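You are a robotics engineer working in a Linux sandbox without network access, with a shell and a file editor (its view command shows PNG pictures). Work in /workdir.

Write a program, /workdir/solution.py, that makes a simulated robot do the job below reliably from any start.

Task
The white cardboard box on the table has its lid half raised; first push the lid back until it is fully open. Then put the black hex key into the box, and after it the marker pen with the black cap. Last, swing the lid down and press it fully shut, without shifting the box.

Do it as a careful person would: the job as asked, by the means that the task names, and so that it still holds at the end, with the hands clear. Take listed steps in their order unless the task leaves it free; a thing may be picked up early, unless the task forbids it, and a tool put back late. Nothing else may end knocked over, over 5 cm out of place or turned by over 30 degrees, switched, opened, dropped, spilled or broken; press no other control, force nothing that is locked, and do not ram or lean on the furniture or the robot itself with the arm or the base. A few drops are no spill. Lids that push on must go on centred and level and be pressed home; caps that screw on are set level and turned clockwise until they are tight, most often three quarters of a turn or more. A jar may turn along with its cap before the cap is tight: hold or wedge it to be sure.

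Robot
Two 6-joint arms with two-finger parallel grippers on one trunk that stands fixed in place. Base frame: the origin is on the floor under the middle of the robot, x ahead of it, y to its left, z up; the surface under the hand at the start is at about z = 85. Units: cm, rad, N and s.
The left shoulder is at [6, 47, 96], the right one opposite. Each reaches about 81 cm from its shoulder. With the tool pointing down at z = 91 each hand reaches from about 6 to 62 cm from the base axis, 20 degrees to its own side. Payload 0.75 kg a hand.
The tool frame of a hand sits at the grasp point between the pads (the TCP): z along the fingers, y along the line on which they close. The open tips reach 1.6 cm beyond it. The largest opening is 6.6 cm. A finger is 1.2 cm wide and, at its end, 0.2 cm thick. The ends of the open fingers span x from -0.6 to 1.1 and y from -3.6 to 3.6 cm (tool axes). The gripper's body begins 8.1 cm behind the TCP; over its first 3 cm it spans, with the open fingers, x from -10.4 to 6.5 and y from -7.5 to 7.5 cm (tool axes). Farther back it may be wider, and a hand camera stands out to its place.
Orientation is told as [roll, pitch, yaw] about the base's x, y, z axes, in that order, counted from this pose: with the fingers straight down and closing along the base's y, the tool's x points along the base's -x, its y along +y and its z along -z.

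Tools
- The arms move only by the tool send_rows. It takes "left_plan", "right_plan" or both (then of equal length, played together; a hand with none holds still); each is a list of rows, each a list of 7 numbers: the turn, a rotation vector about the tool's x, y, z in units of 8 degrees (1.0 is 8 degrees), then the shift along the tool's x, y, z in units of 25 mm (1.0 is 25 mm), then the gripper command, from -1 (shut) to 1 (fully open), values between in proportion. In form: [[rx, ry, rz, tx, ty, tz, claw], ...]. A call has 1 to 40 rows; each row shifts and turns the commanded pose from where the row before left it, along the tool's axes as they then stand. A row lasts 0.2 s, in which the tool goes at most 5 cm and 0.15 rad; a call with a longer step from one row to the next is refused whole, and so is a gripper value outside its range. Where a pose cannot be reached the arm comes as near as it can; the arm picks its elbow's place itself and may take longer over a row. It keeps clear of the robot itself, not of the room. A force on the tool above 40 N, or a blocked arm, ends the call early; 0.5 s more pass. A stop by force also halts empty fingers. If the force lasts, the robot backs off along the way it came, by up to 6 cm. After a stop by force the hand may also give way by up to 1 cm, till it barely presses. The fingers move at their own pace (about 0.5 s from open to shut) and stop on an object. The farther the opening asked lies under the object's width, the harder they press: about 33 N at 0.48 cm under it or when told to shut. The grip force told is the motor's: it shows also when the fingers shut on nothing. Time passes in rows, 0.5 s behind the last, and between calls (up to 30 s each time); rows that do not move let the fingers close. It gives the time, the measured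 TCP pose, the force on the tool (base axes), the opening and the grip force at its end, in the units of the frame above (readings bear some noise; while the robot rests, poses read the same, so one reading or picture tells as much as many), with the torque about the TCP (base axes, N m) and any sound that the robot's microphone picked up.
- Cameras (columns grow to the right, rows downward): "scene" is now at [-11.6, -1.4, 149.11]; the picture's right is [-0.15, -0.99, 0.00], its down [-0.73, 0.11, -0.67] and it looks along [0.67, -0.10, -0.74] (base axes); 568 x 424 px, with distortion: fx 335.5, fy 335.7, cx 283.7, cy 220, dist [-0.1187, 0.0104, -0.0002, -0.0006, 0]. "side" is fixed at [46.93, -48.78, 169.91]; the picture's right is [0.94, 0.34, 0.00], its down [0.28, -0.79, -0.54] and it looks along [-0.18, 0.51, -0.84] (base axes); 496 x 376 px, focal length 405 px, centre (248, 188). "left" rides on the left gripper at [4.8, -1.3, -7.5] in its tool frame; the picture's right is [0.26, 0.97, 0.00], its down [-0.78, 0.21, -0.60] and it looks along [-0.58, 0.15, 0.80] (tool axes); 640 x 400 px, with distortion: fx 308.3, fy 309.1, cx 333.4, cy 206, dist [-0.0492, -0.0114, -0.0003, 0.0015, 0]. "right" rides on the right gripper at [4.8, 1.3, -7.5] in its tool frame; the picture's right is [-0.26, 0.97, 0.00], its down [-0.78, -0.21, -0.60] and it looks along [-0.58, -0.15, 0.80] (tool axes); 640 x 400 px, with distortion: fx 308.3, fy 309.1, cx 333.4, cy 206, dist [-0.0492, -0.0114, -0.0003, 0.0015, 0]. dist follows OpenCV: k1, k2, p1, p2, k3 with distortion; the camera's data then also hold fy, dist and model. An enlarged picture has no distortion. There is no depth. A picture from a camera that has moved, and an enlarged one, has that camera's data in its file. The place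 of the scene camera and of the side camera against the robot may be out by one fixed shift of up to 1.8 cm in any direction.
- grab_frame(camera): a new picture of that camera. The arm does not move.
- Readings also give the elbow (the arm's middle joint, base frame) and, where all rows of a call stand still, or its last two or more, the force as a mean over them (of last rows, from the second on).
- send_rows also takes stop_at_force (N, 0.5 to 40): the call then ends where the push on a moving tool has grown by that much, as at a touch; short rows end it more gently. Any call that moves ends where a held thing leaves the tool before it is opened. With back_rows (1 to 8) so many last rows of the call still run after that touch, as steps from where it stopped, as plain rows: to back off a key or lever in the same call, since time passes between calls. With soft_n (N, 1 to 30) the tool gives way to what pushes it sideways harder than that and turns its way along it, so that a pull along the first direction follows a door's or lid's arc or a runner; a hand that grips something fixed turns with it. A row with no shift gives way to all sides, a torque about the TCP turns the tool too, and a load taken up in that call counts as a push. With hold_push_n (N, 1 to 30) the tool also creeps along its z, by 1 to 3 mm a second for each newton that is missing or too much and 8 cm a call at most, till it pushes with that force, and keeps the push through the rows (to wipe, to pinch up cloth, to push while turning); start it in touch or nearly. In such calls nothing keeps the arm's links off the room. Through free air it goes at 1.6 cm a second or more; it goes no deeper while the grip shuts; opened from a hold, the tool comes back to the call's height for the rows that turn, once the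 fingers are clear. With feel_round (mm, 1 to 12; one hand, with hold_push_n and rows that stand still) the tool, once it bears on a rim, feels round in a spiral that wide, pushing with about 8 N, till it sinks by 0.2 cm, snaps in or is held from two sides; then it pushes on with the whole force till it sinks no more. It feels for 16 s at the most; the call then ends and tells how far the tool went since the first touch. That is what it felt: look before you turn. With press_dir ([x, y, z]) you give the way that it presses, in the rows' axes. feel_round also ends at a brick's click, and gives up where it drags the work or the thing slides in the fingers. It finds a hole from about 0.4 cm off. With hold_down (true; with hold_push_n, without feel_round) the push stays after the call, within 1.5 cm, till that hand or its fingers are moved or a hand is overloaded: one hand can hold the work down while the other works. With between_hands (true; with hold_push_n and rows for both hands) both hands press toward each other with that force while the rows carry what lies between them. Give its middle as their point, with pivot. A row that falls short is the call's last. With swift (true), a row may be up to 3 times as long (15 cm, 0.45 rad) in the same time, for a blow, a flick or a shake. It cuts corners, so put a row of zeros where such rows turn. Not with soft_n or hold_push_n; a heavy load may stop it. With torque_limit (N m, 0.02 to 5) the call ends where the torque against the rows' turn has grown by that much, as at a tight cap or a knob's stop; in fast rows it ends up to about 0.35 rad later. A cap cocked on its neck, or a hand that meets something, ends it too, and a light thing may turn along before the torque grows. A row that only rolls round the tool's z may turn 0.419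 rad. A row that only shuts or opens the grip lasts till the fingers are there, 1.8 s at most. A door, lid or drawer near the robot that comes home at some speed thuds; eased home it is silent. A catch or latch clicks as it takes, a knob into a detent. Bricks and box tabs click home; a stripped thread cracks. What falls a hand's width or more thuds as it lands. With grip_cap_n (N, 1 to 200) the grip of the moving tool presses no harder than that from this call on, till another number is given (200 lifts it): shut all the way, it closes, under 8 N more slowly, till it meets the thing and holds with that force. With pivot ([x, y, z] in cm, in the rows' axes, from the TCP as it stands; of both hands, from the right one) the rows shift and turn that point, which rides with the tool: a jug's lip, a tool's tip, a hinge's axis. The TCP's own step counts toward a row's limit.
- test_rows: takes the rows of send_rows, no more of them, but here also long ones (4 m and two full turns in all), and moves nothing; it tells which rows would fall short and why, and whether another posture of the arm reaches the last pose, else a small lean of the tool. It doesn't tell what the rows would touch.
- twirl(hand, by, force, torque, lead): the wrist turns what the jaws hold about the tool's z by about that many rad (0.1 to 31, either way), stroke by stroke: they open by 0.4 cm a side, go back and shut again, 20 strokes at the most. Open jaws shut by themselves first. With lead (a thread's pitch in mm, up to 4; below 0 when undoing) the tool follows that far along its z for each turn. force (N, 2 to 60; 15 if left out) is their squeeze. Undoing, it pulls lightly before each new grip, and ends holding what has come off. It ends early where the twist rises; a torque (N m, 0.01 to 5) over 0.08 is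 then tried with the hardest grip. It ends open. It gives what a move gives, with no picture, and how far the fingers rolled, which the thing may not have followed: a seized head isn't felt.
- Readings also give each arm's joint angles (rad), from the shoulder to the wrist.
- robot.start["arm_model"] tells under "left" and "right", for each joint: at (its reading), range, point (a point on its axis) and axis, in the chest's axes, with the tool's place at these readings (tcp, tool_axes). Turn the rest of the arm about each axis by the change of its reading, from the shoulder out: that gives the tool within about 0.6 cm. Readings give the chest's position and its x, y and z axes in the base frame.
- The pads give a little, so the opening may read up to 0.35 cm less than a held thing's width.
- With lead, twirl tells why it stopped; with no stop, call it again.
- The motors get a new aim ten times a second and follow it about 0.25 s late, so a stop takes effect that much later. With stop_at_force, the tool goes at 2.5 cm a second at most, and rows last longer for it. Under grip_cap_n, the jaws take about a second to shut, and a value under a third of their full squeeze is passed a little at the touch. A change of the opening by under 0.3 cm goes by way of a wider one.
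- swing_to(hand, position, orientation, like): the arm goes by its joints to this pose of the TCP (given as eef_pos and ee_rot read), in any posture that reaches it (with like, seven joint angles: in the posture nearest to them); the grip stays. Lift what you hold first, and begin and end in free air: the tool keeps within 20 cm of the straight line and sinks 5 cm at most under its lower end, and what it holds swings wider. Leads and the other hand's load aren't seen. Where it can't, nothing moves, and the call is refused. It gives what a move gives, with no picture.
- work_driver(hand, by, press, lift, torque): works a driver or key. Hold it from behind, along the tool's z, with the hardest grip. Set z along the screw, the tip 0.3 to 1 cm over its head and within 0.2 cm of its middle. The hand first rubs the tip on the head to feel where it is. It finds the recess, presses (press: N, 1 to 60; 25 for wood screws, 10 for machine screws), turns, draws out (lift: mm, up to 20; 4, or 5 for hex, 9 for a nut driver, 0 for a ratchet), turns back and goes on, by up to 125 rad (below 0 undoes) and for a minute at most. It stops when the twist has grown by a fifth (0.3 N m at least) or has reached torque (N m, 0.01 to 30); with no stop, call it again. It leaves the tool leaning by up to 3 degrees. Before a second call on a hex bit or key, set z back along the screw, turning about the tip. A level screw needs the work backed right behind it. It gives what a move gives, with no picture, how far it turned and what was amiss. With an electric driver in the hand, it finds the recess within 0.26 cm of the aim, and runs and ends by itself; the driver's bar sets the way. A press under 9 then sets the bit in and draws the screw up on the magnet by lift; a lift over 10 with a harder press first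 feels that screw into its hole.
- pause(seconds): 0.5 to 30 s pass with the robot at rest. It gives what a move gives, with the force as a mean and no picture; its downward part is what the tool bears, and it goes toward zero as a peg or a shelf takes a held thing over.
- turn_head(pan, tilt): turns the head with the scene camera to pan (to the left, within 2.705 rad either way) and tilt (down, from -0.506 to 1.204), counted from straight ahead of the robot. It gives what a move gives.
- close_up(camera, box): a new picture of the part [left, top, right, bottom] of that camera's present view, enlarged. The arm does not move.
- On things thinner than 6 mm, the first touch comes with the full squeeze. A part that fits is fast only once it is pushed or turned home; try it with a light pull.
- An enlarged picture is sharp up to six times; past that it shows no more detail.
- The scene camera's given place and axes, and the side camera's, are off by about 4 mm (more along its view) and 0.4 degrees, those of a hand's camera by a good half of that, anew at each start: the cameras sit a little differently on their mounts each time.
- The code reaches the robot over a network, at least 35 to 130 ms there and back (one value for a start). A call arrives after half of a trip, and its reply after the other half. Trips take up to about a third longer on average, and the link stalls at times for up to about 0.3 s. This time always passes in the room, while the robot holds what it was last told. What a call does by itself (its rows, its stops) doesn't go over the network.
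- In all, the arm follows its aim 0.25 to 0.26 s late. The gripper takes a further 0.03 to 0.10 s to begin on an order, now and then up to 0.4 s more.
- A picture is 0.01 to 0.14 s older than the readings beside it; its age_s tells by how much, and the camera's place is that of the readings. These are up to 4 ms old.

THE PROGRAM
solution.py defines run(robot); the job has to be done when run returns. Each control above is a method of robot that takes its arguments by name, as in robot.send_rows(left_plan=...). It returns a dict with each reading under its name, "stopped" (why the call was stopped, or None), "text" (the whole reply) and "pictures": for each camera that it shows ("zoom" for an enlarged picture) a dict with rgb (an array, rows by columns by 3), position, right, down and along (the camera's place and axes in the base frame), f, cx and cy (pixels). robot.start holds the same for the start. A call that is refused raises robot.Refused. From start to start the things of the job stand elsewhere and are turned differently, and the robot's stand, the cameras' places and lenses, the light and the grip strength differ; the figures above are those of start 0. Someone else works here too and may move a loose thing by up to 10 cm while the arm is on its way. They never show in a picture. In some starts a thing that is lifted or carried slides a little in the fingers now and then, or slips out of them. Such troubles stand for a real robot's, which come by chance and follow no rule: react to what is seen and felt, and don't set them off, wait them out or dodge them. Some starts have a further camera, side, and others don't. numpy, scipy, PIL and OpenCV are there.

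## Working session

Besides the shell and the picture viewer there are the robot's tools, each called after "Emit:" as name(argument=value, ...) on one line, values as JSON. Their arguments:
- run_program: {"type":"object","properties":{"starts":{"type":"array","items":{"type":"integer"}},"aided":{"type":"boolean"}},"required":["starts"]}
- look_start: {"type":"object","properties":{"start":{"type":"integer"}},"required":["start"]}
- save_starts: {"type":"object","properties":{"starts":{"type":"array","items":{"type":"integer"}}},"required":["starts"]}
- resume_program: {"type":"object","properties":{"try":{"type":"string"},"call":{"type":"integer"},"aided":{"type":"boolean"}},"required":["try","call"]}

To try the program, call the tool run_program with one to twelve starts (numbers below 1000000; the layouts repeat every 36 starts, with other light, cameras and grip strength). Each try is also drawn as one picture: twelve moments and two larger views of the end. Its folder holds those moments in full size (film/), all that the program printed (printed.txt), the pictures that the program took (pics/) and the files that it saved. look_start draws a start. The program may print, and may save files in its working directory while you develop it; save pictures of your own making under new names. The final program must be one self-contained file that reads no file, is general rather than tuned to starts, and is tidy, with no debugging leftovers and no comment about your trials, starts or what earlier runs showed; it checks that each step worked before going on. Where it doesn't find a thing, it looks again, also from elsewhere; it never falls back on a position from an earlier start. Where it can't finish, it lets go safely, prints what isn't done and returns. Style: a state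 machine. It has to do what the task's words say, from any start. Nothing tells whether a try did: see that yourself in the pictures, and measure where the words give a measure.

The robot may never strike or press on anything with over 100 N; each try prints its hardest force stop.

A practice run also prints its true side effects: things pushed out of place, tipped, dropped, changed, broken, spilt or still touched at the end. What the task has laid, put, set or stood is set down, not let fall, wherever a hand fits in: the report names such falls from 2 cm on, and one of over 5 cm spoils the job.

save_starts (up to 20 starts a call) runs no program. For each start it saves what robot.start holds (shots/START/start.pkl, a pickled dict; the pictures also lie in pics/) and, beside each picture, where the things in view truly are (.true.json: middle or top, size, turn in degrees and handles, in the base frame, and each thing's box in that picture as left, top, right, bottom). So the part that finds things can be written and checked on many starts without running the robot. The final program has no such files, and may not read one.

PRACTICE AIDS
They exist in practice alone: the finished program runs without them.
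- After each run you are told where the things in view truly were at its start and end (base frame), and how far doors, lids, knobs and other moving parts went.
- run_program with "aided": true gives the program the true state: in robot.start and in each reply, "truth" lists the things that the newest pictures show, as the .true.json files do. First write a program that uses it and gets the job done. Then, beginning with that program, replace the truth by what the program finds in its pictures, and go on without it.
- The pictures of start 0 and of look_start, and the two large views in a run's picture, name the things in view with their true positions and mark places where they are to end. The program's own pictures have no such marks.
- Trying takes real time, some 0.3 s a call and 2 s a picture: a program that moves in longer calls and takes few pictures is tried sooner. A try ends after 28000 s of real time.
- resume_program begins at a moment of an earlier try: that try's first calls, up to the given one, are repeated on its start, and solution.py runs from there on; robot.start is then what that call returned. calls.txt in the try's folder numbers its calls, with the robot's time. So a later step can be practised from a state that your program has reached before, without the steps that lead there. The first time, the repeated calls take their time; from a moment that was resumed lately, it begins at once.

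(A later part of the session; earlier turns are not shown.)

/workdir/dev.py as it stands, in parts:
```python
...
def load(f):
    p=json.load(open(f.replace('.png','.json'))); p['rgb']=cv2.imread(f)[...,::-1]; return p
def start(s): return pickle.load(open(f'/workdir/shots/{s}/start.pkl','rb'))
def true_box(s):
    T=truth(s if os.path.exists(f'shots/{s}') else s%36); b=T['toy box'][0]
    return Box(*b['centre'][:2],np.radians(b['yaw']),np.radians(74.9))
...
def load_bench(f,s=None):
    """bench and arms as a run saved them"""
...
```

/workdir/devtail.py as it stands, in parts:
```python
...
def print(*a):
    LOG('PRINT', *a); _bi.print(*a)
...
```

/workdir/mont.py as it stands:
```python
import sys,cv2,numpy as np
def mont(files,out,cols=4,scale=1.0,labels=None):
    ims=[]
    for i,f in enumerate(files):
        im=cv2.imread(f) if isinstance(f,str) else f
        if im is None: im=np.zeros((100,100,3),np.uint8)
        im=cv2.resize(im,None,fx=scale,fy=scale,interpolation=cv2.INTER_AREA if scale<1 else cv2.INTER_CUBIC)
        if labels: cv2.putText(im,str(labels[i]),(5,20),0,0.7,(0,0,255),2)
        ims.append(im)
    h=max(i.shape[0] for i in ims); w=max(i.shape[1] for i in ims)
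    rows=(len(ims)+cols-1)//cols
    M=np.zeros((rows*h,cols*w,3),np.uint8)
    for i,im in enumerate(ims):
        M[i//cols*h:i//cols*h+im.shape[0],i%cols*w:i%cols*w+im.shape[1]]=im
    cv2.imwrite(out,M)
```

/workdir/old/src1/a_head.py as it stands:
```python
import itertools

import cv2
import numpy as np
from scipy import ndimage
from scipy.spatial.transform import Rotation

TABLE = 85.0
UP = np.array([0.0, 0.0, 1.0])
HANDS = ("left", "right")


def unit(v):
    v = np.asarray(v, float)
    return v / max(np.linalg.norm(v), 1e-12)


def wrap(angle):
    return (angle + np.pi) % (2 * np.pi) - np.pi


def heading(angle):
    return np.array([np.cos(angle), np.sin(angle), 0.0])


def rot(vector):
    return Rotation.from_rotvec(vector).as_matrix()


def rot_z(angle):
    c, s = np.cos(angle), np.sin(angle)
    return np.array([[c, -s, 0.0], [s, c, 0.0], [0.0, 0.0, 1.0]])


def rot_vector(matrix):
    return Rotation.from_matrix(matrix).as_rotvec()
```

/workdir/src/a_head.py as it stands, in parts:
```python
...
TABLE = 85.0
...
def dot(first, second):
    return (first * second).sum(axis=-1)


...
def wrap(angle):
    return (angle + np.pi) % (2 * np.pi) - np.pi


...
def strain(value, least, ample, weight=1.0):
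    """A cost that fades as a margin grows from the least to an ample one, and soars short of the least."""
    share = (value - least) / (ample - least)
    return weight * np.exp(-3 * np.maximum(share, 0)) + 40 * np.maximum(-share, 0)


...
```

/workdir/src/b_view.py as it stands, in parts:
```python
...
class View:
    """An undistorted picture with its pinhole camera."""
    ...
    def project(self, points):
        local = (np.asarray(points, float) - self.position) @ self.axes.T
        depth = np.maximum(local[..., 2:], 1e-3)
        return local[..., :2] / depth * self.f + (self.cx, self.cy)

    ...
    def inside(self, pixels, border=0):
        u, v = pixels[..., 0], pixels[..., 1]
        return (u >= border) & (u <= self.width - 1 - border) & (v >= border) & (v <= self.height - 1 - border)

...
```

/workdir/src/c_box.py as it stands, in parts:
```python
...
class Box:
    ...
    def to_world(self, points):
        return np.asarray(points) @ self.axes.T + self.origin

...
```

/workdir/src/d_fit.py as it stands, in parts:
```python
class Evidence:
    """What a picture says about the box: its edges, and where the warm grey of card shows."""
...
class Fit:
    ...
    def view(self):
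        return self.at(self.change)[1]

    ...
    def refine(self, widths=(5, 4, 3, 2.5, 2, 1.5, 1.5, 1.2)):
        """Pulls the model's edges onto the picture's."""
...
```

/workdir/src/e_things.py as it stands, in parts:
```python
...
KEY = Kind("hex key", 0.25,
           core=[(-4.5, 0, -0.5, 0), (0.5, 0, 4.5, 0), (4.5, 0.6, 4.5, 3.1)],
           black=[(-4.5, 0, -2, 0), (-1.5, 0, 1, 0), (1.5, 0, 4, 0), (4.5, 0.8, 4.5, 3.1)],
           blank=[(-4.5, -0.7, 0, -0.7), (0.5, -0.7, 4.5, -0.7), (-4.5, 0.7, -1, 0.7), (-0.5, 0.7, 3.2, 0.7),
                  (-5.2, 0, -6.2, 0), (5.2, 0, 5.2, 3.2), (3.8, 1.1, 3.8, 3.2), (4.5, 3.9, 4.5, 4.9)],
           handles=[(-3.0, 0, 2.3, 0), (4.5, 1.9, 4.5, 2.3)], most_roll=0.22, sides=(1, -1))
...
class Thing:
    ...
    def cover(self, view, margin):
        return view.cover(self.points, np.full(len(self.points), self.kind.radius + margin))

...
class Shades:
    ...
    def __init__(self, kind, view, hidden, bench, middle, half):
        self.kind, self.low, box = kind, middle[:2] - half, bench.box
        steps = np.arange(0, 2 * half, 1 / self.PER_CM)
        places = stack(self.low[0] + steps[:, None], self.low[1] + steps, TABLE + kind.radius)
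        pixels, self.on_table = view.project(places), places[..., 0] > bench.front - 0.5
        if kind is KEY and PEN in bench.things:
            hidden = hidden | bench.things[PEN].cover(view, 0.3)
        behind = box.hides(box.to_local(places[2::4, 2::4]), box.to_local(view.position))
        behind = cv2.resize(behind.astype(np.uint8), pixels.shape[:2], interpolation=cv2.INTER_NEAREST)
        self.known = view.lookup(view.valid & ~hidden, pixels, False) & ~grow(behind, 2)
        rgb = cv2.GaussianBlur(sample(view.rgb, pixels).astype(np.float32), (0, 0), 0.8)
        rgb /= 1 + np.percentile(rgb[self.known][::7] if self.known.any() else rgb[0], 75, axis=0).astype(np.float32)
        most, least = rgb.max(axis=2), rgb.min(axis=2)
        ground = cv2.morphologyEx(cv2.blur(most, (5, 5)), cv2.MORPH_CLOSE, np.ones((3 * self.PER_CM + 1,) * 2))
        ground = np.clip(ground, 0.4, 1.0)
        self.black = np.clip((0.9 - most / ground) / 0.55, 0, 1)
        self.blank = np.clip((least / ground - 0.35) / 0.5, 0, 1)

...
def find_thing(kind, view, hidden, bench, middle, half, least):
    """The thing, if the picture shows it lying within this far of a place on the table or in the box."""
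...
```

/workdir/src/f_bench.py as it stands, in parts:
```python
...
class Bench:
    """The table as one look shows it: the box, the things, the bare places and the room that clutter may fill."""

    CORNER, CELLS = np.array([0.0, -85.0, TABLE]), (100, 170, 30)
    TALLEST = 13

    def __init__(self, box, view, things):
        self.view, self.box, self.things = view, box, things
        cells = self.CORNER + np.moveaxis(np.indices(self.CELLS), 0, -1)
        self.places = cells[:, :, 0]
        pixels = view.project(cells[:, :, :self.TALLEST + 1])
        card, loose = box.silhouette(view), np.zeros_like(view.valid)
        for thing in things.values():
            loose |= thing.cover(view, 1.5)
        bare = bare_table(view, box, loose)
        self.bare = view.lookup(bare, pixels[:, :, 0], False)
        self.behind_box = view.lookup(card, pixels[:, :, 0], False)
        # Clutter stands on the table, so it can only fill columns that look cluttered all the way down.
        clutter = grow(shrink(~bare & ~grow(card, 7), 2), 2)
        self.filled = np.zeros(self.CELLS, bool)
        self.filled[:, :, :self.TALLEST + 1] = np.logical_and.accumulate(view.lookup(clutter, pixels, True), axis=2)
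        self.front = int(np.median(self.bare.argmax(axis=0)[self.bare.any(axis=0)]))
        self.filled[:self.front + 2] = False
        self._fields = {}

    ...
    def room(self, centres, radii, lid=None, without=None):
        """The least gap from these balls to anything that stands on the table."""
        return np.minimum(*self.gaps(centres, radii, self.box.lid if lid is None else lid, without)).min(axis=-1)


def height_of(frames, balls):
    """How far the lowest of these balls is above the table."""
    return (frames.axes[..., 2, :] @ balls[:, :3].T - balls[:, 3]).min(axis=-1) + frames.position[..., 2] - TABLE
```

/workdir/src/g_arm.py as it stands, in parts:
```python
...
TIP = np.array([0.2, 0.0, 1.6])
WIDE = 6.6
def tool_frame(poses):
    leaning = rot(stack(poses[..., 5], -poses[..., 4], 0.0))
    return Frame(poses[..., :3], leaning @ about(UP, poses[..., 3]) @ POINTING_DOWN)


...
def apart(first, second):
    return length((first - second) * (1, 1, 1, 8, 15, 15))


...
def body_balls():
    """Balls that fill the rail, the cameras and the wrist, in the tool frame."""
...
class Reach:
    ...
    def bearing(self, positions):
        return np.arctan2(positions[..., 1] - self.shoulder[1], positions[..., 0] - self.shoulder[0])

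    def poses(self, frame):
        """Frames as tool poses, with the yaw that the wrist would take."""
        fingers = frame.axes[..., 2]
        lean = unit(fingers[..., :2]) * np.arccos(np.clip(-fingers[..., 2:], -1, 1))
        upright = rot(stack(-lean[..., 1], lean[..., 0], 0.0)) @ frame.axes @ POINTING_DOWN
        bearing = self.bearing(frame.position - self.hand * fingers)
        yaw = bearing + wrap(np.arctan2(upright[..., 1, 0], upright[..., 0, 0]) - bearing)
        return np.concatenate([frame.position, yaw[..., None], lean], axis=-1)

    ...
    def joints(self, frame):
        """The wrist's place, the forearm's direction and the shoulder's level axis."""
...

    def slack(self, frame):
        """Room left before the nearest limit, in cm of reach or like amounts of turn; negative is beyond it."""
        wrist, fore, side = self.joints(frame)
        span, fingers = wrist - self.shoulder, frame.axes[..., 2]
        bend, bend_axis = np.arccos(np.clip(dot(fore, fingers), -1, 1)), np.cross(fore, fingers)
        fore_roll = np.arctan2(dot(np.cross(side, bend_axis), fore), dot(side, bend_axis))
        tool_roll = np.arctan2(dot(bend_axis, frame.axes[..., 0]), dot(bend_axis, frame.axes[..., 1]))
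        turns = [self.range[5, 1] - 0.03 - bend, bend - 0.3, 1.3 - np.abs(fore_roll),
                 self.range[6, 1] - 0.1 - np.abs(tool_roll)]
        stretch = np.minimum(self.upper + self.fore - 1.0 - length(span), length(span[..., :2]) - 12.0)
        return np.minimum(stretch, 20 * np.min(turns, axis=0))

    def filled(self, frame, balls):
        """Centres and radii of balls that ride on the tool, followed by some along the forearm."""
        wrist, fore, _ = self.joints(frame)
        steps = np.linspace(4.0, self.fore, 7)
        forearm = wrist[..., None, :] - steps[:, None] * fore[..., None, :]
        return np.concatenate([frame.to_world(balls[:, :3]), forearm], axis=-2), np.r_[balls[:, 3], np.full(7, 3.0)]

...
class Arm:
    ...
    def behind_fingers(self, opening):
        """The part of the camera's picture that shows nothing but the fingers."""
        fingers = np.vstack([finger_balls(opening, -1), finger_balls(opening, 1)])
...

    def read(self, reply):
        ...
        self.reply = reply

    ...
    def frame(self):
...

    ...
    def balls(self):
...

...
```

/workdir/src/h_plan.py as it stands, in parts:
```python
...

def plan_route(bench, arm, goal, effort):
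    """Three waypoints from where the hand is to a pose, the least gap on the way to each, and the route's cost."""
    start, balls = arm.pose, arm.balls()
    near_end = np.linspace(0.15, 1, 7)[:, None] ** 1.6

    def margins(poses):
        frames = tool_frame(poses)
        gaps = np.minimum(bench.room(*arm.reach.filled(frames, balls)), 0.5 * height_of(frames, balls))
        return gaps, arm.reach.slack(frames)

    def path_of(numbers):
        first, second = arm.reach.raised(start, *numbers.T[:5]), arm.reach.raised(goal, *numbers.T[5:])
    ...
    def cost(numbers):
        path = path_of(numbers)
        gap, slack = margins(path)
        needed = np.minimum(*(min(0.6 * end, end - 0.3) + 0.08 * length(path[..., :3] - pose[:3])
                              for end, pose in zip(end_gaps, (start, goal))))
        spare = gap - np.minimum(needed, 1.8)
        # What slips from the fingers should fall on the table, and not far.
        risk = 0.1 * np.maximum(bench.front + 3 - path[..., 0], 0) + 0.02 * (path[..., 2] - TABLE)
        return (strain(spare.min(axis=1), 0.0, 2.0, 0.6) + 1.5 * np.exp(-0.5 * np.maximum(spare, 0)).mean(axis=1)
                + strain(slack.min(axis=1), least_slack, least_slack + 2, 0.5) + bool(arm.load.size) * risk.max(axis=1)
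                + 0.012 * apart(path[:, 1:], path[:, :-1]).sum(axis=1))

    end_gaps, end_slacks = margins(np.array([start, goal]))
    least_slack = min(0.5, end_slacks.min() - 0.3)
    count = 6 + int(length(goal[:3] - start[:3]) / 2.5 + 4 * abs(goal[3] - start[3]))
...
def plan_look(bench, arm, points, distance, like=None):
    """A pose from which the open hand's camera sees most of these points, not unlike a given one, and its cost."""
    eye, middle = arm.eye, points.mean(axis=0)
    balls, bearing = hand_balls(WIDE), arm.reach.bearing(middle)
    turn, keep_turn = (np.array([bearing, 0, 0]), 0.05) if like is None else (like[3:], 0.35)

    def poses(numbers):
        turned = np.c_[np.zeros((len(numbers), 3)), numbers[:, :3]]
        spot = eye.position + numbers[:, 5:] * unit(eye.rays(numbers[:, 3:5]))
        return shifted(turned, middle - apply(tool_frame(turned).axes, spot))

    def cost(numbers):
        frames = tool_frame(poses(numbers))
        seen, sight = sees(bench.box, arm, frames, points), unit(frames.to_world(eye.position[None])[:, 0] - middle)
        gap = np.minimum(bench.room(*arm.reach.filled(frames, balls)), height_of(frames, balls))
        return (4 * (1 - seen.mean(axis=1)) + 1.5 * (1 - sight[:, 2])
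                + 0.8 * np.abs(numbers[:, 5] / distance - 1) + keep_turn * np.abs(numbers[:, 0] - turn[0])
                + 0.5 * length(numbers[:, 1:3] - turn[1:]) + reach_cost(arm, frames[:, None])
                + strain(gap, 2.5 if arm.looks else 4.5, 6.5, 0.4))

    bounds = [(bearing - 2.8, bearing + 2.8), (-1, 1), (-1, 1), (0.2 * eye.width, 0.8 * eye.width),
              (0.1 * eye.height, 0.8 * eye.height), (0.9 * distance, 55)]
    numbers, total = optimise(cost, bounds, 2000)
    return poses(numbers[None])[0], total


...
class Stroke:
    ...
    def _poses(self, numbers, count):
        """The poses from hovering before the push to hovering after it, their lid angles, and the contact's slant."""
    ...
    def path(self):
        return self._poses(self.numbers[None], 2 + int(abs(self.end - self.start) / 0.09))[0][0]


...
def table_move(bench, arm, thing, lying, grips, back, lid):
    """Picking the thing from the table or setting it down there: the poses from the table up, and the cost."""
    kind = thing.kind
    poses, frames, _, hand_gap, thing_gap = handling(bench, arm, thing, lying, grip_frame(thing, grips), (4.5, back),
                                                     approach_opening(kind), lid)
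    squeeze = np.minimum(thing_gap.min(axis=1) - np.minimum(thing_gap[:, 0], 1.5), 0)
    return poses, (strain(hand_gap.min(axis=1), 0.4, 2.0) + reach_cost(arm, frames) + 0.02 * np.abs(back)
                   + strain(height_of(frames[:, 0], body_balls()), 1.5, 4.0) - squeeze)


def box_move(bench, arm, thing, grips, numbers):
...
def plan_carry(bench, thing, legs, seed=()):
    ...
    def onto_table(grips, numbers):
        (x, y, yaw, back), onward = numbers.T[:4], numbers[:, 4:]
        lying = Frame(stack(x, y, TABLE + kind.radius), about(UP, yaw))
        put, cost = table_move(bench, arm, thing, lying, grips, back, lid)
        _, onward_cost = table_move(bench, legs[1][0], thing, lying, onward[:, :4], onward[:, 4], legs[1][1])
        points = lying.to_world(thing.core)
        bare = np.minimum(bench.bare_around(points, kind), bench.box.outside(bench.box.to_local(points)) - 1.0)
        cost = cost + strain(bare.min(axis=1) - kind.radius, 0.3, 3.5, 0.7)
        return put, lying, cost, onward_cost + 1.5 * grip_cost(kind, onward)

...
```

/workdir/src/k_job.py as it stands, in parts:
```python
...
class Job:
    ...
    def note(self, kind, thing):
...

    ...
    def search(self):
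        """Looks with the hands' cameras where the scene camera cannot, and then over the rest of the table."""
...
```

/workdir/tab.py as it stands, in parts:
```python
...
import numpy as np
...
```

View /workdir/v/a.png

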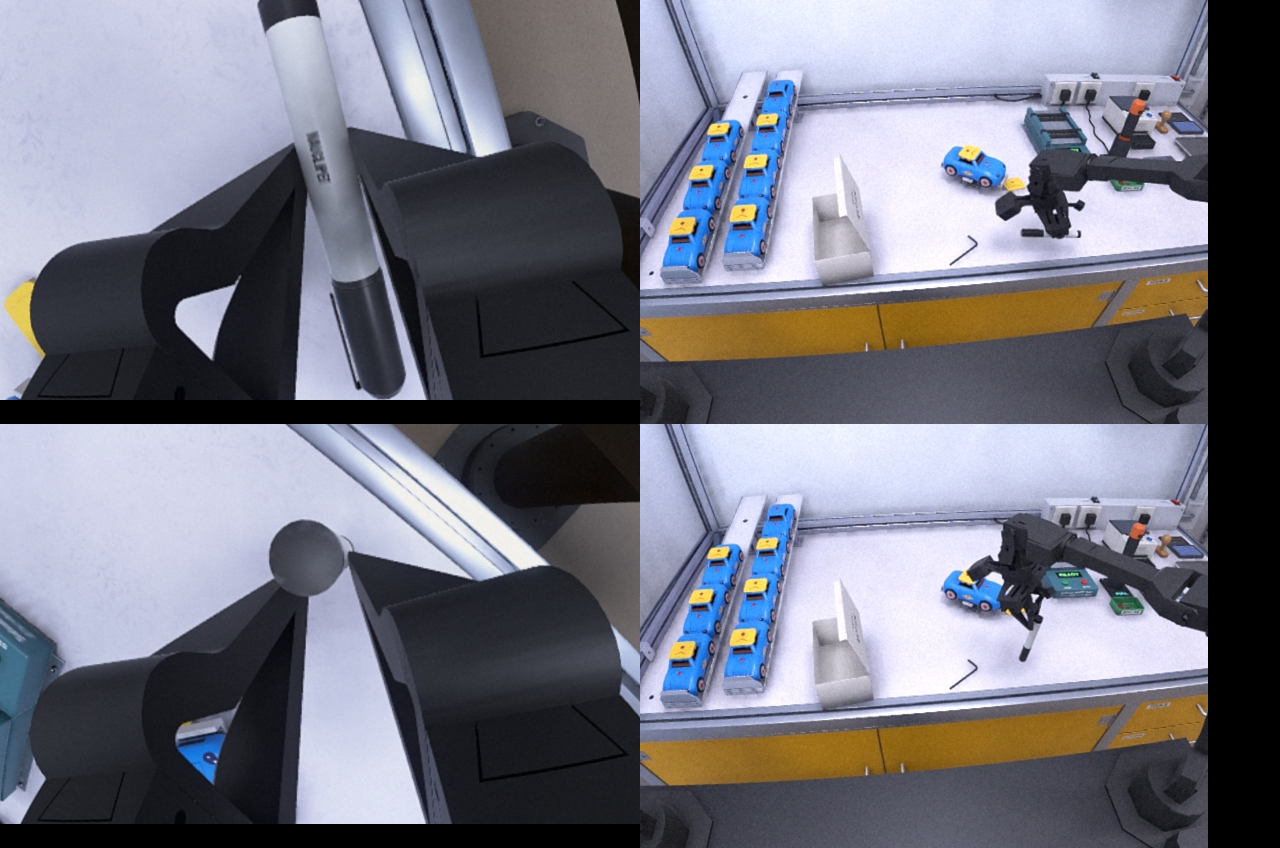

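```bash
cd /workdir && rm -rf old/src_016 && cp -r src old/src_016 && python - <<'E'
import re
def sub(f, a, b, n=1):
    s = open('src/' + f).read(); assert s.count(a) == n, (f, a, s.count(a)); open('src/' + f, 'w').write(s.replace(a, b))

# wrist roll: one branch for poses, and no passing through its end stop
sub('g_arm.py', '''        bearing = self.bearing(frame.position - self.hand * fingers)
        yaw = bearing + wrap(np.arctan2(upright[..., 1, 0], upright[..., 0, 0]) - bearing)
''', '''        about_right = self.bearing(frame.position - self.hand * fingers) - self.wrist_angles(frame)[2]
        yaw = about_right + wrap(np.arctan2(upright[..., 1, 0], upright[..., 0, 0]) - about_right)
''')
sub('g_arm.py', '''    def slack(self, frame):
        """Room left before the nearest limit, in cm of reach or like amounts of turn; negative is beyond it."""
        wrist, fore, side = self.joints(frame)
        span, fingers = wrist - self.shoulder, frame.axes[..., 2]
        bend, bend_axis = np.arccos(np.clip(dot(fore, fingers), -1, 1)), np.cross(fore, fingers)
        fore_roll = np.arctan2(dot(np.cross(side, bend_axis), fore), dot(side, bend_axis))
        tool_roll = np.arctan2(dot(bend_axis, frame.axes[..., 0]), dot(bend_axis, frame.axes[..., 1]))
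        turns = [self.range[5, 1] - 0.03 - bend, bend - 0.3, 1.3 - np.abs(fore_roll),
                 self.range[6, 1] - 0.1 - np.abs(tool_roll)]
''', '''    def wrist_angles(self, frame):
        """The forearm's roll, the wrist's bend and the tool's roll."""
        _, fore, side = self.joints(frame)
        x, y, fingers = np.moveaxis(frame.axes, -1, 0)
        bend_axis = np.cross(fore, fingers)
        return (np.arctan2(dot(np.cross(side, bend_axis), fore), dot(side, bend_axis)),
                np.arccos(np.clip(dot(fore, fingers), -1, 1)), np.arctan2(dot(bend_axis, x), dot(bend_axis, y)))

    def slack(self, path):
        """Room left along paths before the nearest limit, in cm of reach or like amounts of turn."""
        span = path.position - self.hand * path.axes[..., 2] - self.shoulder
        fore_roll, bend, tool_roll = self.wrist_angles(path)
        turns = [self.range[5, 1] - 0.03 - bend, bend - 0.3, 1.3 - np.abs(fore_roll),
                 self.range[6, 1] - 0.1 - np.abs(np.unwrap(tool_roll))]
''')
sub('h_plan.py', '''    return poses(numbers[None])[0], total
''', '''    return arm.reach.poses(tool_frame(poses(numbers[None])[0])), total
''')
sub('h_plan.py', '''        return self._poses(self.numbers[None], 2 + int(abs(self.end - self.start) / 0.09))[0][0]
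''', '''        poses, _, _ = self._poses(self.numbers[None], 2 + int(abs(self.end - self.start) / 0.09))
        return self.arm.reach.poses(tool_frame(poses[0]))
''')

# routes with a load: low, and away from the table's edge
sub('h_plan.py', '''        gaps = np.minimum(bench.room(*arm.reach.filled(frames, balls)), 0.5 * height_of(frames, balls))
        return gaps, arm.reach.slack(frames)
''', '''        height = height_of(frames, balls)
        gaps = np.minimum(bench.room(*arm.reach.filled(frames, balls)), 1.5 * (height - 1.5) if loaded else 0.5 * height)
        return gaps, arm.reach.slack(frames)
''')
sub('h_plan.py', '''    start, balls = arm.pose, arm.balls()
''', '''    start, balls, loaded = arm.pose, arm.balls(), len(arm.load) > 0
''')
sub('h_plan.py', '''        # What slips from the fingers should fall on the table, and not far.
        risk = 0.1 * np.maximum(bench.front + 3 - path[..., 0], 0) + 0.02 * (path[..., 2] - TABLE)
        return (strain(spare.min(axis=1), 0.0, 2.0, 0.6) + 1.5 * np.exp(-0.5 * np.maximum(spare, 0)).mean(axis=1)
                + strain(slack.min(axis=1), least_slack, least_slack + 2, 0.5) + bool(arm.load.size) * risk.max(axis=1)
                + 0.012 * apart(path[:, 1:], path[:, :-1]).sum(axis=1))

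    end_gaps, end_slacks = margins(np.array([start, goal]))
''', '''        toll = 0.012 + loaded * drop_risk(bench, path[:, 1:, 0], path[:, 1:, 2] - TABLE)
        return (strain(spare.min(axis=1), 0.0, 2.0, 0.6) + 1.5 * np.exp(-0.5 * np.maximum(spare, 0)).mean(axis=1)
                + strain(slack.min(axis=1), least_slack, least_slack + 2, 0.5)
                + (toll * apart(path[:, 1:], path[:, :-1])).sum(axis=1))

    end_gaps, end_slacks = np.squeeze(margins(np.array([[start], [goal]])))
''')
sub('h_plan.py', '''def plan_route(bench, arm, goal, effort):''', '''def drop_risk(bench, x, height):
    """The cost of carrying a thing for a cm: should it slip, it bounces about as far as it falls."""
    return 0.001 * height + 0.06 * np.exp(np.minimum((bench.edge - x) / np.maximum(0.9 * height, 1.0), 1.0))


def plan_route(bench, arm, goal, effort):''')
sub('h_plan.py', '''                   + strain(height_of(frames[:, 0], body_balls()), 1.5, 4.0) - squeeze)
''', '''                   + strain(height_of(frames[:, 0], body_balls()), 1.5, 4.0) - squeeze
                   + strain(frames[:, 0].to_world(TIP[None])[:, 0, 0] - bench.edge, 0.7, 3.5))
''')
sub('h_plan.py', '''        cost = cost + strain(bare.min(axis=1) - kind.radius, 0.3, 3.5, 0.7)
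''', '''        cost = cost + strain(bare.min(axis=1) - kind.radius, 0.3, 3.5, 0.7) + 25 * drop_risk(bench, x, 11.0) - 0.4
''')

# the table's front strip
sub('f_bench.py', '''    TALLEST = 13
''', '''    TALLEST, RIM, FARTHEST = 13, 3.3, 74
''')
sub('f_bench.py', '''        self.filled[:self.front + 2] = False
''', '''        self.edge = self.front - self.RIM
        self.filled[:self.front + 2] = False
''')
sub('e_things.py', '''        pixels, self.on_table = view.project(places), places[..., 0] > bench.front - 0.5
''', '''        pixels, x = view.project(places), places[:, :1, 0]
        self.on_table = (x > bench.edge - 0.5) & (x < bench.FARTHEST)
''')
sub('e_things.py', '''        ground = np.clip(ground, 0.4, 1.0)
''', '''        # Along the table's metal rim the ground comes in long stripes, and the dark ones tell nothing.
        stripes = cv2.morphologyEx(cv2.erode(most, np.ones((3, 1))), cv2.MORPH_CLOSE, np.ones((1, 13 * self.PER_CM + 1)))
        ground = np.where(x < bench.front + 1, np.minimum(ground, stripes), ground)
        self.known &= (x >= bench.front + 1) | (ground > 0.45)
        ground = np.clip(ground, 0.4, 1.0)
''')
E
cat > t20.py <<'E'
from dev import *
b,arms=load_bench('runs/016_start7/bench_306.pkl')
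for f in sorted(glob.glob('runs/016_start7/pics/*.png')):
    n=int(f.split('/')[-1][:3])
    if 330<n<560:
        v=View(load(f)); p=v.project(np.array([32.2,-11.5,85.2])); h=f.split('_')[-1][:-4]
        if v.inside(p,10):
            hid=~v.valid if h in('scene','zoom') else arms[h=='right'].behind_fingers(WIDE)
            t=find_thing(KEY,v,hid,b,np.array([45,-12.]),28,0.3)
            print(f[-14:],t and (t.frame.position.round(1),round(np.degrees(t.yaw)),t.side,round(t.likeness,2)))
E
python t20.py; ls t*.py | tr '\n' ' '; head -30 t2.py
```

```text
/331_scene.png (array([ 34.1, -12.4,  85.2]), 291, -1, np.float64(0.76))
s/332_zoom.png (array([ 65.6, -18.3,  85.2]), 46, -1, np.float64(0.55))
s/342_left.png (array([ 63.7, -31.8,  85.2]), 297, -1, np.float64(0.4))
s/351_left.png (array([53.5, 14.4, 85.2]), 102, -1, np.float64(0.41))
/367_right.png None
/380_right.png (array([ 31.6, -13.1,  85.2]), 114, 1, np.float64(0.43))
s/393_left.png (array([ 69. , -24.2,  85.2]), 103, 1, np.float64(0.59))
/409_scene.png (array([68.2, -3.2, 85.2]), 9, -1, np.float64(0.65))
/419_scene.png (array([ 56.8, -12.1,  85.2]), 105, -1, np.float64(0.6))
/449_scene.png (array([ 34.1, -12.5,  85.2]), 291, -1, np.float64(0.76))
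s/469_left.png (array([ 67.8, -32.8,  85.2]), 182, 1, np.float64(0.5))
s/476_left.png (array([53.7, 14.7, 85.2]), 102, -1, np.float64(0.4))
s/485_left.png (array([ 34.1, -12.5,  85.2]), 113, -1, np.float64(0.53))
/505_right.png (array([ 30.8, -11.6,  85.2]), 116, 1, np.float64(0.45))
/526_scene.png (array([ 34.1, -12.5,  85.2]), 291, -1, np.float64(0.76))
s/538_left.png (array([ 76.5, -19. ,  85.2]), 2, -1, np.float64(0.48))
s/544_left.png (array([ 63.8, -22.9,  85.2]), 99, -1, np.float64(0.49))
s/554_left.png (array([ 34.2, -12.9,  85.2]), 291, -1, np.float64(0.86))
t1.py t10.py t11.py t12.py t13.py t14.py t15.py t16.py t17.py t18.py t19.py t2.py t20.py t3.py t4.py t5.py t6.py t7.py t8.py t9.py tab.py from dev import *
out=[];labs=[]
def scene_box(v,s):
    f=Fit(Evidence(v),true_box(s),[1.5,1.5,.05,.05,.003,.003,.003,0,0,.3]).search((3,2,1),400).refine((3,2,1.5,1.2,1,1)); return f
for s in range(40):
    v=View(start(s)['pictures']['scene']); T=truth(s); f=scene_box(v,s); box=f.box; off=box.origin-true_box(s).origin
    line=f'{s} '; things={}
    for kind in (KEY,PEN):
        t0=time.time(); t=find_thing(kind,v,box,np.array([45.,-10]),55); tt=T[kind.name][0]
        if t is None: line+=f'{kind.name} NONE | '; continue
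        things[kind]=t
        c=t.frame.to_world(np.array([[0,1.55*t.side*(kind is KEY),0]]))[0]
        line+=f'{t.score:.2f} {(c-off-tt["centre"])[:2]} {np.degrees(wrap(t.yaw-np.radians(tt["yaw"]))):.0f} {time.time()-t0:.1f}s | '
    print(line)
    b=Bench(v,box,things)
    im=v.rgb[...,::-1].copy(); m=bare_table(v,box); im[m,0]=im[m,0]*.6
    out.append(im[100:400]); labs.append(s)
mont(out[:36],'v/a.png',6,.55,labs)
```

```bash
cd /workdir && cat par.sh; cat > t21.py <<'E'
from dev import *
def scene_box(v,s):
    return Fit(Evidence(v),true_box(s),[1.5,1.5,.05,.05,.003,.003,.003,0,0,.3]).search((3,2,1),400).refine((3,2,1.5,1.2,1,1))
for s in map(int,sys.argv[1:]):
    v=View(start(s)['pictures']['scene']); f=scene_box(v,s); box=f.box; v=f.view
    b=Bench(box,v,{}); line=f'{s}'
    for kind in (PEN,KEY):
        mid=np.array([b.front+22,-10.])
        t=find_thing(kind,v,~v.valid,b,mid,48,0.3); b.note(kind,t)
        u=find_thing(kind,v,~v.valid|t.cover(v,0.8),b,mid,48,0.3)
        line+=f' | {t.likeness:.2f} {t.frame.position[:2].round()} next '+('none' if u is None else f'{u.likeness:.2f} {u.frame.position[:2].round()}' if u.likeness>0.68 else '-')
    print(line,'f',b.front)
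E
./par.sh t21.py $(seq 0 39) | sort -n
```

```text
#!/bin/bash
export OMP_NUM_THREADS=1 OPENBLAS_NUM_THREADS=1
s=$1; shift; a=(); b=(); i=0
for x in "$@"; do if (( i%2 )); then b+=($x); else a+=($x); fi; i=$((i+1)); done
python $s ${a[@]} > o1.txt 2>e1.txt & python $s ${b[@]} > o2.txt 2>e2.txt; wait
sort -n -s o1.txt o2.txt; tail -5 e1.txt; cmp -s e1.txt e2.txt || tail -5 e2.txt
0 | 0.96 [ 36. -24.] next 0.76 [ 71. -19.] | 0.91 [ 39. -12.] next - f 25
1 | 0.95 [ 42. -24.] next - | 0.90 [44.  5.] next 0.75 [ 71. -57.] f 26
2 | 0.91 [ 57. -21.] next - | 0.78 [58. -5.] next - f 41
3 | 0.85 [ 41. -35.] next 0.79 [67. 12.] | 0.88 [ 37. -22.] next - f 31
4 | 0.81 [ 41. -34.] next 0.68 [60. 26.] | 0.79 [ 45. -14.] next - f 36
5 | 0.82 [ 49. -28.] next 0.71 [ 53. -10.] | 0.93 [ 48. -10.] next 0.70 [70. 30.] f 40
6 | 0.96 [ 47. -31.] next 0.80 [60. 31.] | 0.65 [ 57. -15.] next - f 37
7 | 0.94 [ 37. -35.] next - | 0.81 [46. -6.] next - f 36
8 | 0.90 [ 47. -44.] next 0.78 [ 67. -12.] | 0.77 [ 53. -29.] next - f 35
9 | 0.94 [ 35. -24.] next 0.71 [ 75. -17.] | 0.89 [32. -8.] next - f 32
10 | 0.95 [ 41. -29.] next 0.75 [59. 11.] | 0.78 [ 45. -12.] next - f 36
11 | 0.99 [ 48. -34.] next 0.83 [ 66. -13.] | 0.97 [ 51. -30.] next - f 40
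12 | 0.88 [ 53. -25.] next 0.79 [62. -9.] | 0.82 [54. -8.] next - f 41
13 | 0.69 [ 69. -34.] next - | 0.81 [ 44. -27.] next - f 31
14 | 0.95 [ 40. -28.] next - | 0.88 [46. -6.] next - f 37
15 | 0.93 [ 47. -49.] next 0.78 [ 66. -16.] | 0.96 [ 39. -20.] next - f 35
16 | 0.85 [ 41. -41.] next 0.74 [67. 20.] | 0.84 [ 47. -20.] next - f 32
17 | 0.85 [ 43. -29.] next - | 0.71 [38. -8.] next - f 30
18 | 0.91 [ 40. -40.] next 0.77 [71. 10.] | 0.94 [ 47. -22.] next - f 31
19 | 0.99 [ 45. -35.] next 0.75 [ 67. -37.] | 0.84 [ 45. -17.] next - f 35
20 | 0.82 [ 54. -33.] next 0.73 [65. 18.] | 0.80 [ 53. -17.] next - f 36
21 | 0.76 [ 49. -32.] next 0.70 [69. 25.] | 0.84 [ 40. -22.] next - f 32
22 | 0.94 [ 51. -35.] next 0.70 [77.  9.] | 0.82 [ 39. -21.] next - f 36
23 | 0.87 [ 50. -20.] next 0.73 [65. -6.] | 0.76 [44. -5.] next - f 35
24 | 0.98 [ 28. -30.] next - | 0.96 [ 43. -14.] next - f 27
25 | 0.75 [ 54. -33.] next - | 0.84 [ 52. -23.] next - f 37
26 | 0.95 [ 37. -32.] next - | 0.91 [37. -1.] next - f 25
27 | 0.99 [ 45. -32.] next - | 0.93 [ 43. -19.] next - f 30
28 | 0.85 [ 34. -36.] next 0.74 [63. 30.] | 0.94 [ 45. -16.] next - f 31
29 | 0.97 [ 38. -19.] next 0.77 [ 54. -13.] | 0.76 [ 50. -12.] next - f 36
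30 | 0.86 [ 37. -25.] next 0.75 [63. 30.] | 0.80 [34. -7.] next - f 25
31 | 0.94 [ 39. -35.] next - | 0.88 [ 45. -21.] next - f 35
32 | 0.95 [ 36. -28.] next 0.68 [67. 18.] | 0.93 [ 34. -15.] next - f 32
33 | 0.93 [ 52. -35.] next 0.81 [56. -8.] | 0.97 [51. -9.] next - f 35
34 | 0.86 [ 40. -22.] next 0.69 [ 66. -10.] | 0.86 [36. -8.] next - f 35
35 | 0.96 [ 33. -27.] next - | 0.81 [39.  2.] next - f 24
36 | 0.95 [ 37. -27.] next 0.77 [63. 19.] | 0.84 [ 40. -14.] next - f 26
37 | 0.92 [ 40. -25.] next - | 0.80 [41.  3.] next - f 24
38 | 0.98 [ 56. -23.] next - | 0.95 [58. -6.] next - f 40
39 | 0.96 [ 42. -34.] next 0.73 [ 75. -14.] | 0.90 [ 39. -22.] next - f 32
```

```bash
cd /workdir && ls && wc -l src/*.py && cat src/a_head.py src/b_view.py
```

```text
build.py
cal.pkl
dev.py
devtail.py
e1.txt
e2.txt
lg.sh
mont.py
mv.sh
o1.txt
o2.txt
old
par.sh
pics
probe.py
runs
shots
solution.py
src
start0
t1.py
t10.py
t11.py
t12.py
t13.py
t14.py
t15.py
t16.py
t17.py
t18.py
t19.py
t2.py
t20.py
t21.py
t3.py
t4.py
t5.py
t6.py
t7.py
t8.py
t9.py
tab.py
v
x1.py
x2.py
x3.py
x4.py
x5.py
  125 src/a_head.py
   94 src/b_view.py
  122 src/c_box.py
  233 src/d_fit.py
  138 src/e_things.py
   90 src/f_bench.py
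  254 src/g_arm.py
  323 src/h_plan.py
  442 src/k_job.py
 1821 total
"""Opens the box, puts the hex key and then the marker pen into it, and presses the lid shut.

A state machine (Job, at the end) alternates between looking at the table and one short action, so every step is
checked by the look that follows it. Everything is placed in the scene camera's frame; each arm learns how far its
readings are off that frame by looking at the box with its own camera. Units are cm, rad and N.
"""
import copy
import functools
import itertools
from collections import Counter, namedtuple
from enum import Enum

import cv2
import numpy as np
from scipy import ndimage
from scipy.spatial.transform import Rotation

TABLE = 85.0
AHEAD, LEFT, UP = np.eye(3)
IMPOSSIBLE = 10.0
RANDOM = np.random.default_rng(0)


class Trouble(Exception):
    """A step did not go as planned."""


# ---------------------------------------------------------------- geometry

def length(vectors):
    return np.linalg.norm(vectors, axis=-1)


def unit(vectors):
    return vectors / np.maximum(length(vectors), 1e-12)[..., None]


def dot(first, second):
    return (first * second).sum(axis=-1)


def stack(*parts):
    return np.stack(np.broadcast_arrays(*parts), axis=-1)


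def wrap(angle):
    return (angle + np.pi) % (2 * np.pi) - np.pi


def heading(angle):
    return stack(np.cos(angle), np.sin(angle), 0.0)


def rot(vectors):
    vectors = np.asarray(vectors, float)
    return Rotation.from_rotvec(vectors.reshape(-1, 3)).as_matrix().reshape(vectors.shape + (3,))


def about(axis, angles):
    return rot(np.multiply.outer(angles, axis))


def apply(axes, vectors):
    return (axes @ np.asarray(vectors)[..., None])[..., 0]


class Frame:
    """A place with its axes, or a whole array of them."""

    def __init__(self, position, axes):
        self.position, self.axes = np.asarray(position, float), axes

    def __getitem__(self, index):
        return Frame(self.position[index], self.axes[index])

    def __matmul__(self, other):
        return Frame(self.position + apply(self.axes, other.position), self.axes @ other.axes)

    def inverse(self):
        back = self.axes.swapaxes(-1, -2)
        return Frame(-apply(back, self.position), back)

    def shifted(self, shift):
        return Frame(self.position + shift, self.axes)

    def to_world(self, points):
        return points @ self.axes.swapaxes(-1, -2) + self.position[..., None, :]

    def to_local(self, points):
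        return (points - self.position[..., None, :]) @ self.axes


def strain(value, least, ample, weight=1.0):
    """A cost that fades as a margin grows from the least to an ample one, and soars short of the least."""
    share = (value - least) / (ample - least)
    return weight * np.exp(-3 * np.maximum(share, 0)) + 40 * np.maximum(-share, 0)


def optimise(cost, bounds, count, seed=(), rounds=14):
    """The cheapest numbers within bounds, and their cost.

    Many numbers are drawn at random, some of them beginning with the seed. The best ones each start a line that is
    refined by ever finer changes, while the worse lines die out.
    """
    def rate(pool):
        flat = pool.reshape(-1, len(low))
        return np.concatenate([cost(part) for part in np.array_split(flat, 1 + len(flat) // 250)]).reshape(pool.shape[:-1])

    low, high = np.array(bounds, float).T
    pool = RANDOM.uniform(low, high, (count, len(low)))
    pool[:1 if len(seed) == len(low) else count // 8, :len(seed)] = seed
    pool = np.clip(pool, low, high)
    costs = rate(pool)
    for step in range(rounds):
        lines = np.argsort(costs)[:max(2, int(count / 80 * 0.05 ** (step / rounds)))]
        pool, costs = pool[lines], costs[lines]
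        shape = (len(lines), count // 6 // len(lines), len(low))
        change = RANDOM.normal(size=shape) * (RANDOM.random(shape) < 0.6) * RANDOM.uniform(0.2, 1.5, (*shape[:2], 1))
        brood = np.clip(pool[:, None] + change * (high - low) * 0.14 * 0.07 ** (step / rounds), low, high)
        ratings = rate(brood)
        best = np.take_along_axis(brood, np.argsort(ratings)[:, :1 + shape[1] // 6, None], axis=1).mean(axis=1) - pool
        blends = np.clip(pool[:, None] + np.array([0, 1, 2, 3.5])[:, None] * best[:, None], low, high)
        brood, ratings = np.hstack([brood, blends]), np.hstack([ratings, rate(blends)])
        pool, costs = brood[np.arange(len(lines)), ratings.argmin(axis=1)], ratings.min(axis=1)
    return pool[costs.argmin()], costs.min()
# ---------------------------------------------------------------- pictures

class View:
    """An undistorted picture with its pinhole camera."""

    def __init__(self, picture):
        self.rgb = np.ascontiguousarray(picture["rgb"], np.uint8)
        self.f, self.cx, self.cy = picture["f"], picture["cx"] - 0.5, picture["cy"] - 0.5
        self.position = np.array(picture["position"], float)
        axes = np.array([picture["right"], picture["down"], picture["along"]], float)
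        left, _, right = np.linalg.svd(axes)
        self.axes = left @ right
        self.valid = np.ones(self.rgb.shape[:2], bool)
        self.source = np.indices(self.valid.shape)[::-1]
        if picture.get("dist") is not None:
            self._undistort(picture.get("fy", self.f), np.array(picture["dist"], float))
        self.height, self.width = self.valid.shape

    def _undistort(self, fy, dist):
        height, width = self.valid.shape
        lens = np.array([[self.f, 0, self.cx], [0, fy, self.cy], [0, 0, 1]])
        pad = 24
        self.cx, self.cy = self.cx + pad, self.cy + pad
        pinhole = np.array([[self.f, 0, self.cx], [0, self.f, self.cy], [0, 0, 1]])
        u, v = cv2.initUndistortRectifyMap(lens, dist, None, pinhole, (width + 2 * pad, height + 2 * pad), cv2.CV_32FC1)
        self.rgb = cv2.remap(self.rgb, u, v, cv2.INTER_LINEAR, borderMode=cv2.BORDER_REPLICATE)
        self.valid, self.source = (u >= 0) & (u <= width - 1) & (v >= 0) & (v <= height - 1), np.array([u, v])

    def carried(self, frame):
        """The same picture, its camera's place and axes taken as lying in this frame."""
        other = copy.copy(self)
        other.position, other.axes = frame.position + frame.axes @ self.position, self.axes @ frame.axes.T
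        return other

    def moved(self, change, pivot):
        """The same picture, its camera turned about a pivot (three numbers) and then shifted (three more)."""
        axes = rot(change[:3])
        return self.carried(Frame(pivot - axes @ pivot + change[3:], axes))

    def project(self, points):
        local = (np.asarray(points, float) - self.position) @ self.axes.T
        depth = np.maximum(local[..., 2:], 1e-3)
        return local[..., :2] / depth * self.f + (self.cx, self.cy)

    def rays(self, pixels):
        flat = (np.asarray(pixels, float) - (self.cx, self.cy)) / self.f
        return flat @ self.axes[:2] + self.axes[2]

    def cover(self, centres, radii):
        """The pixels that these balls cover."""
        mask = np.zeros((self.height, self.width), np.uint8)
        depths = (centres - self.position) @ self.axes[2]
        for pixel, radius, depth in zip(self.project(centres), radii, depths):
            if depth > radius:
                cv2.circle(mask, tuple(np.rint(pixel).astype(int)), int(self.f * radius / depth + 1), 1, -1)
        return mask > 0

    def window(self, points, margin):
        """Left, top, right and bottom of the part of the camera's own picture that holds these points."""
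        pixels = self.project(points)
        (left, top), (right, bottom) = np.maximum([pixels.min(axis=0) - margin, pixels.max(axis=0) + margin], 0).astype(int)
        u, v = self.source[:, top:bottom, left:right][:, self.valid[top:bottom, left:right]]
        return [int(u.min()), int(v.min()), int(u.max()), int(v.max())] if len(u) > 400 else None

    def inside(self, pixels, border=0):
        u, v = pixels[..., 0], pixels[..., 1]
        return (u >= border) & (u <= self.width - 1 - border) & (v >= border) & (v <= self.height - 1 - border)

    def lookup(self, image, pixels, outside=0):
        """Nearest-pixel values of an image of this view."""
        u = np.clip(np.rint(pixels[..., 0]), 0, self.width - 1).astype(int)
        v = np.clip(np.rint(pixels[..., 1]), 0, self.height - 1).astype(int)
        return np.where(self.inside(pixels), image[v, u], outside)

    def tones(self, blur):
        """Log brightness, warmth (yellow against blue) and redness (red against green)."""
        smooth = np.log(cv2.GaussianBlur(self.rgb.astype(np.float32), (0, 0), blur) + 4)
        red, green, blue = cv2.split(smooth)
        return 0.3 * red + 0.5 * green + 0.2 * blue, 0.4 * red + 0.6 * green - blue, red - green


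def sample(image, pixels):
    """Bilinear values of an image at a two-dimensional array of pixels."""
    pixels = np.clip(pixels, -1e4, 1e4).astype(np.float32)
    return cv2.remap(image, pixels[..., 0], pixels[..., 1], cv2.INTER_LINEAR, borderMode=cv2.BORDER_REPLICATE)


def grow(mask, radius):
    kernel = cv2.getStructuringElement(cv2.MORPH_ELLIPSE, (2 * radius + 1,) * 2)
    return cv2.dilate(mask.astype(np.uint8), kernel) > 0


def shrink(mask, radius):
    return ~grow(~mask, radius)
```

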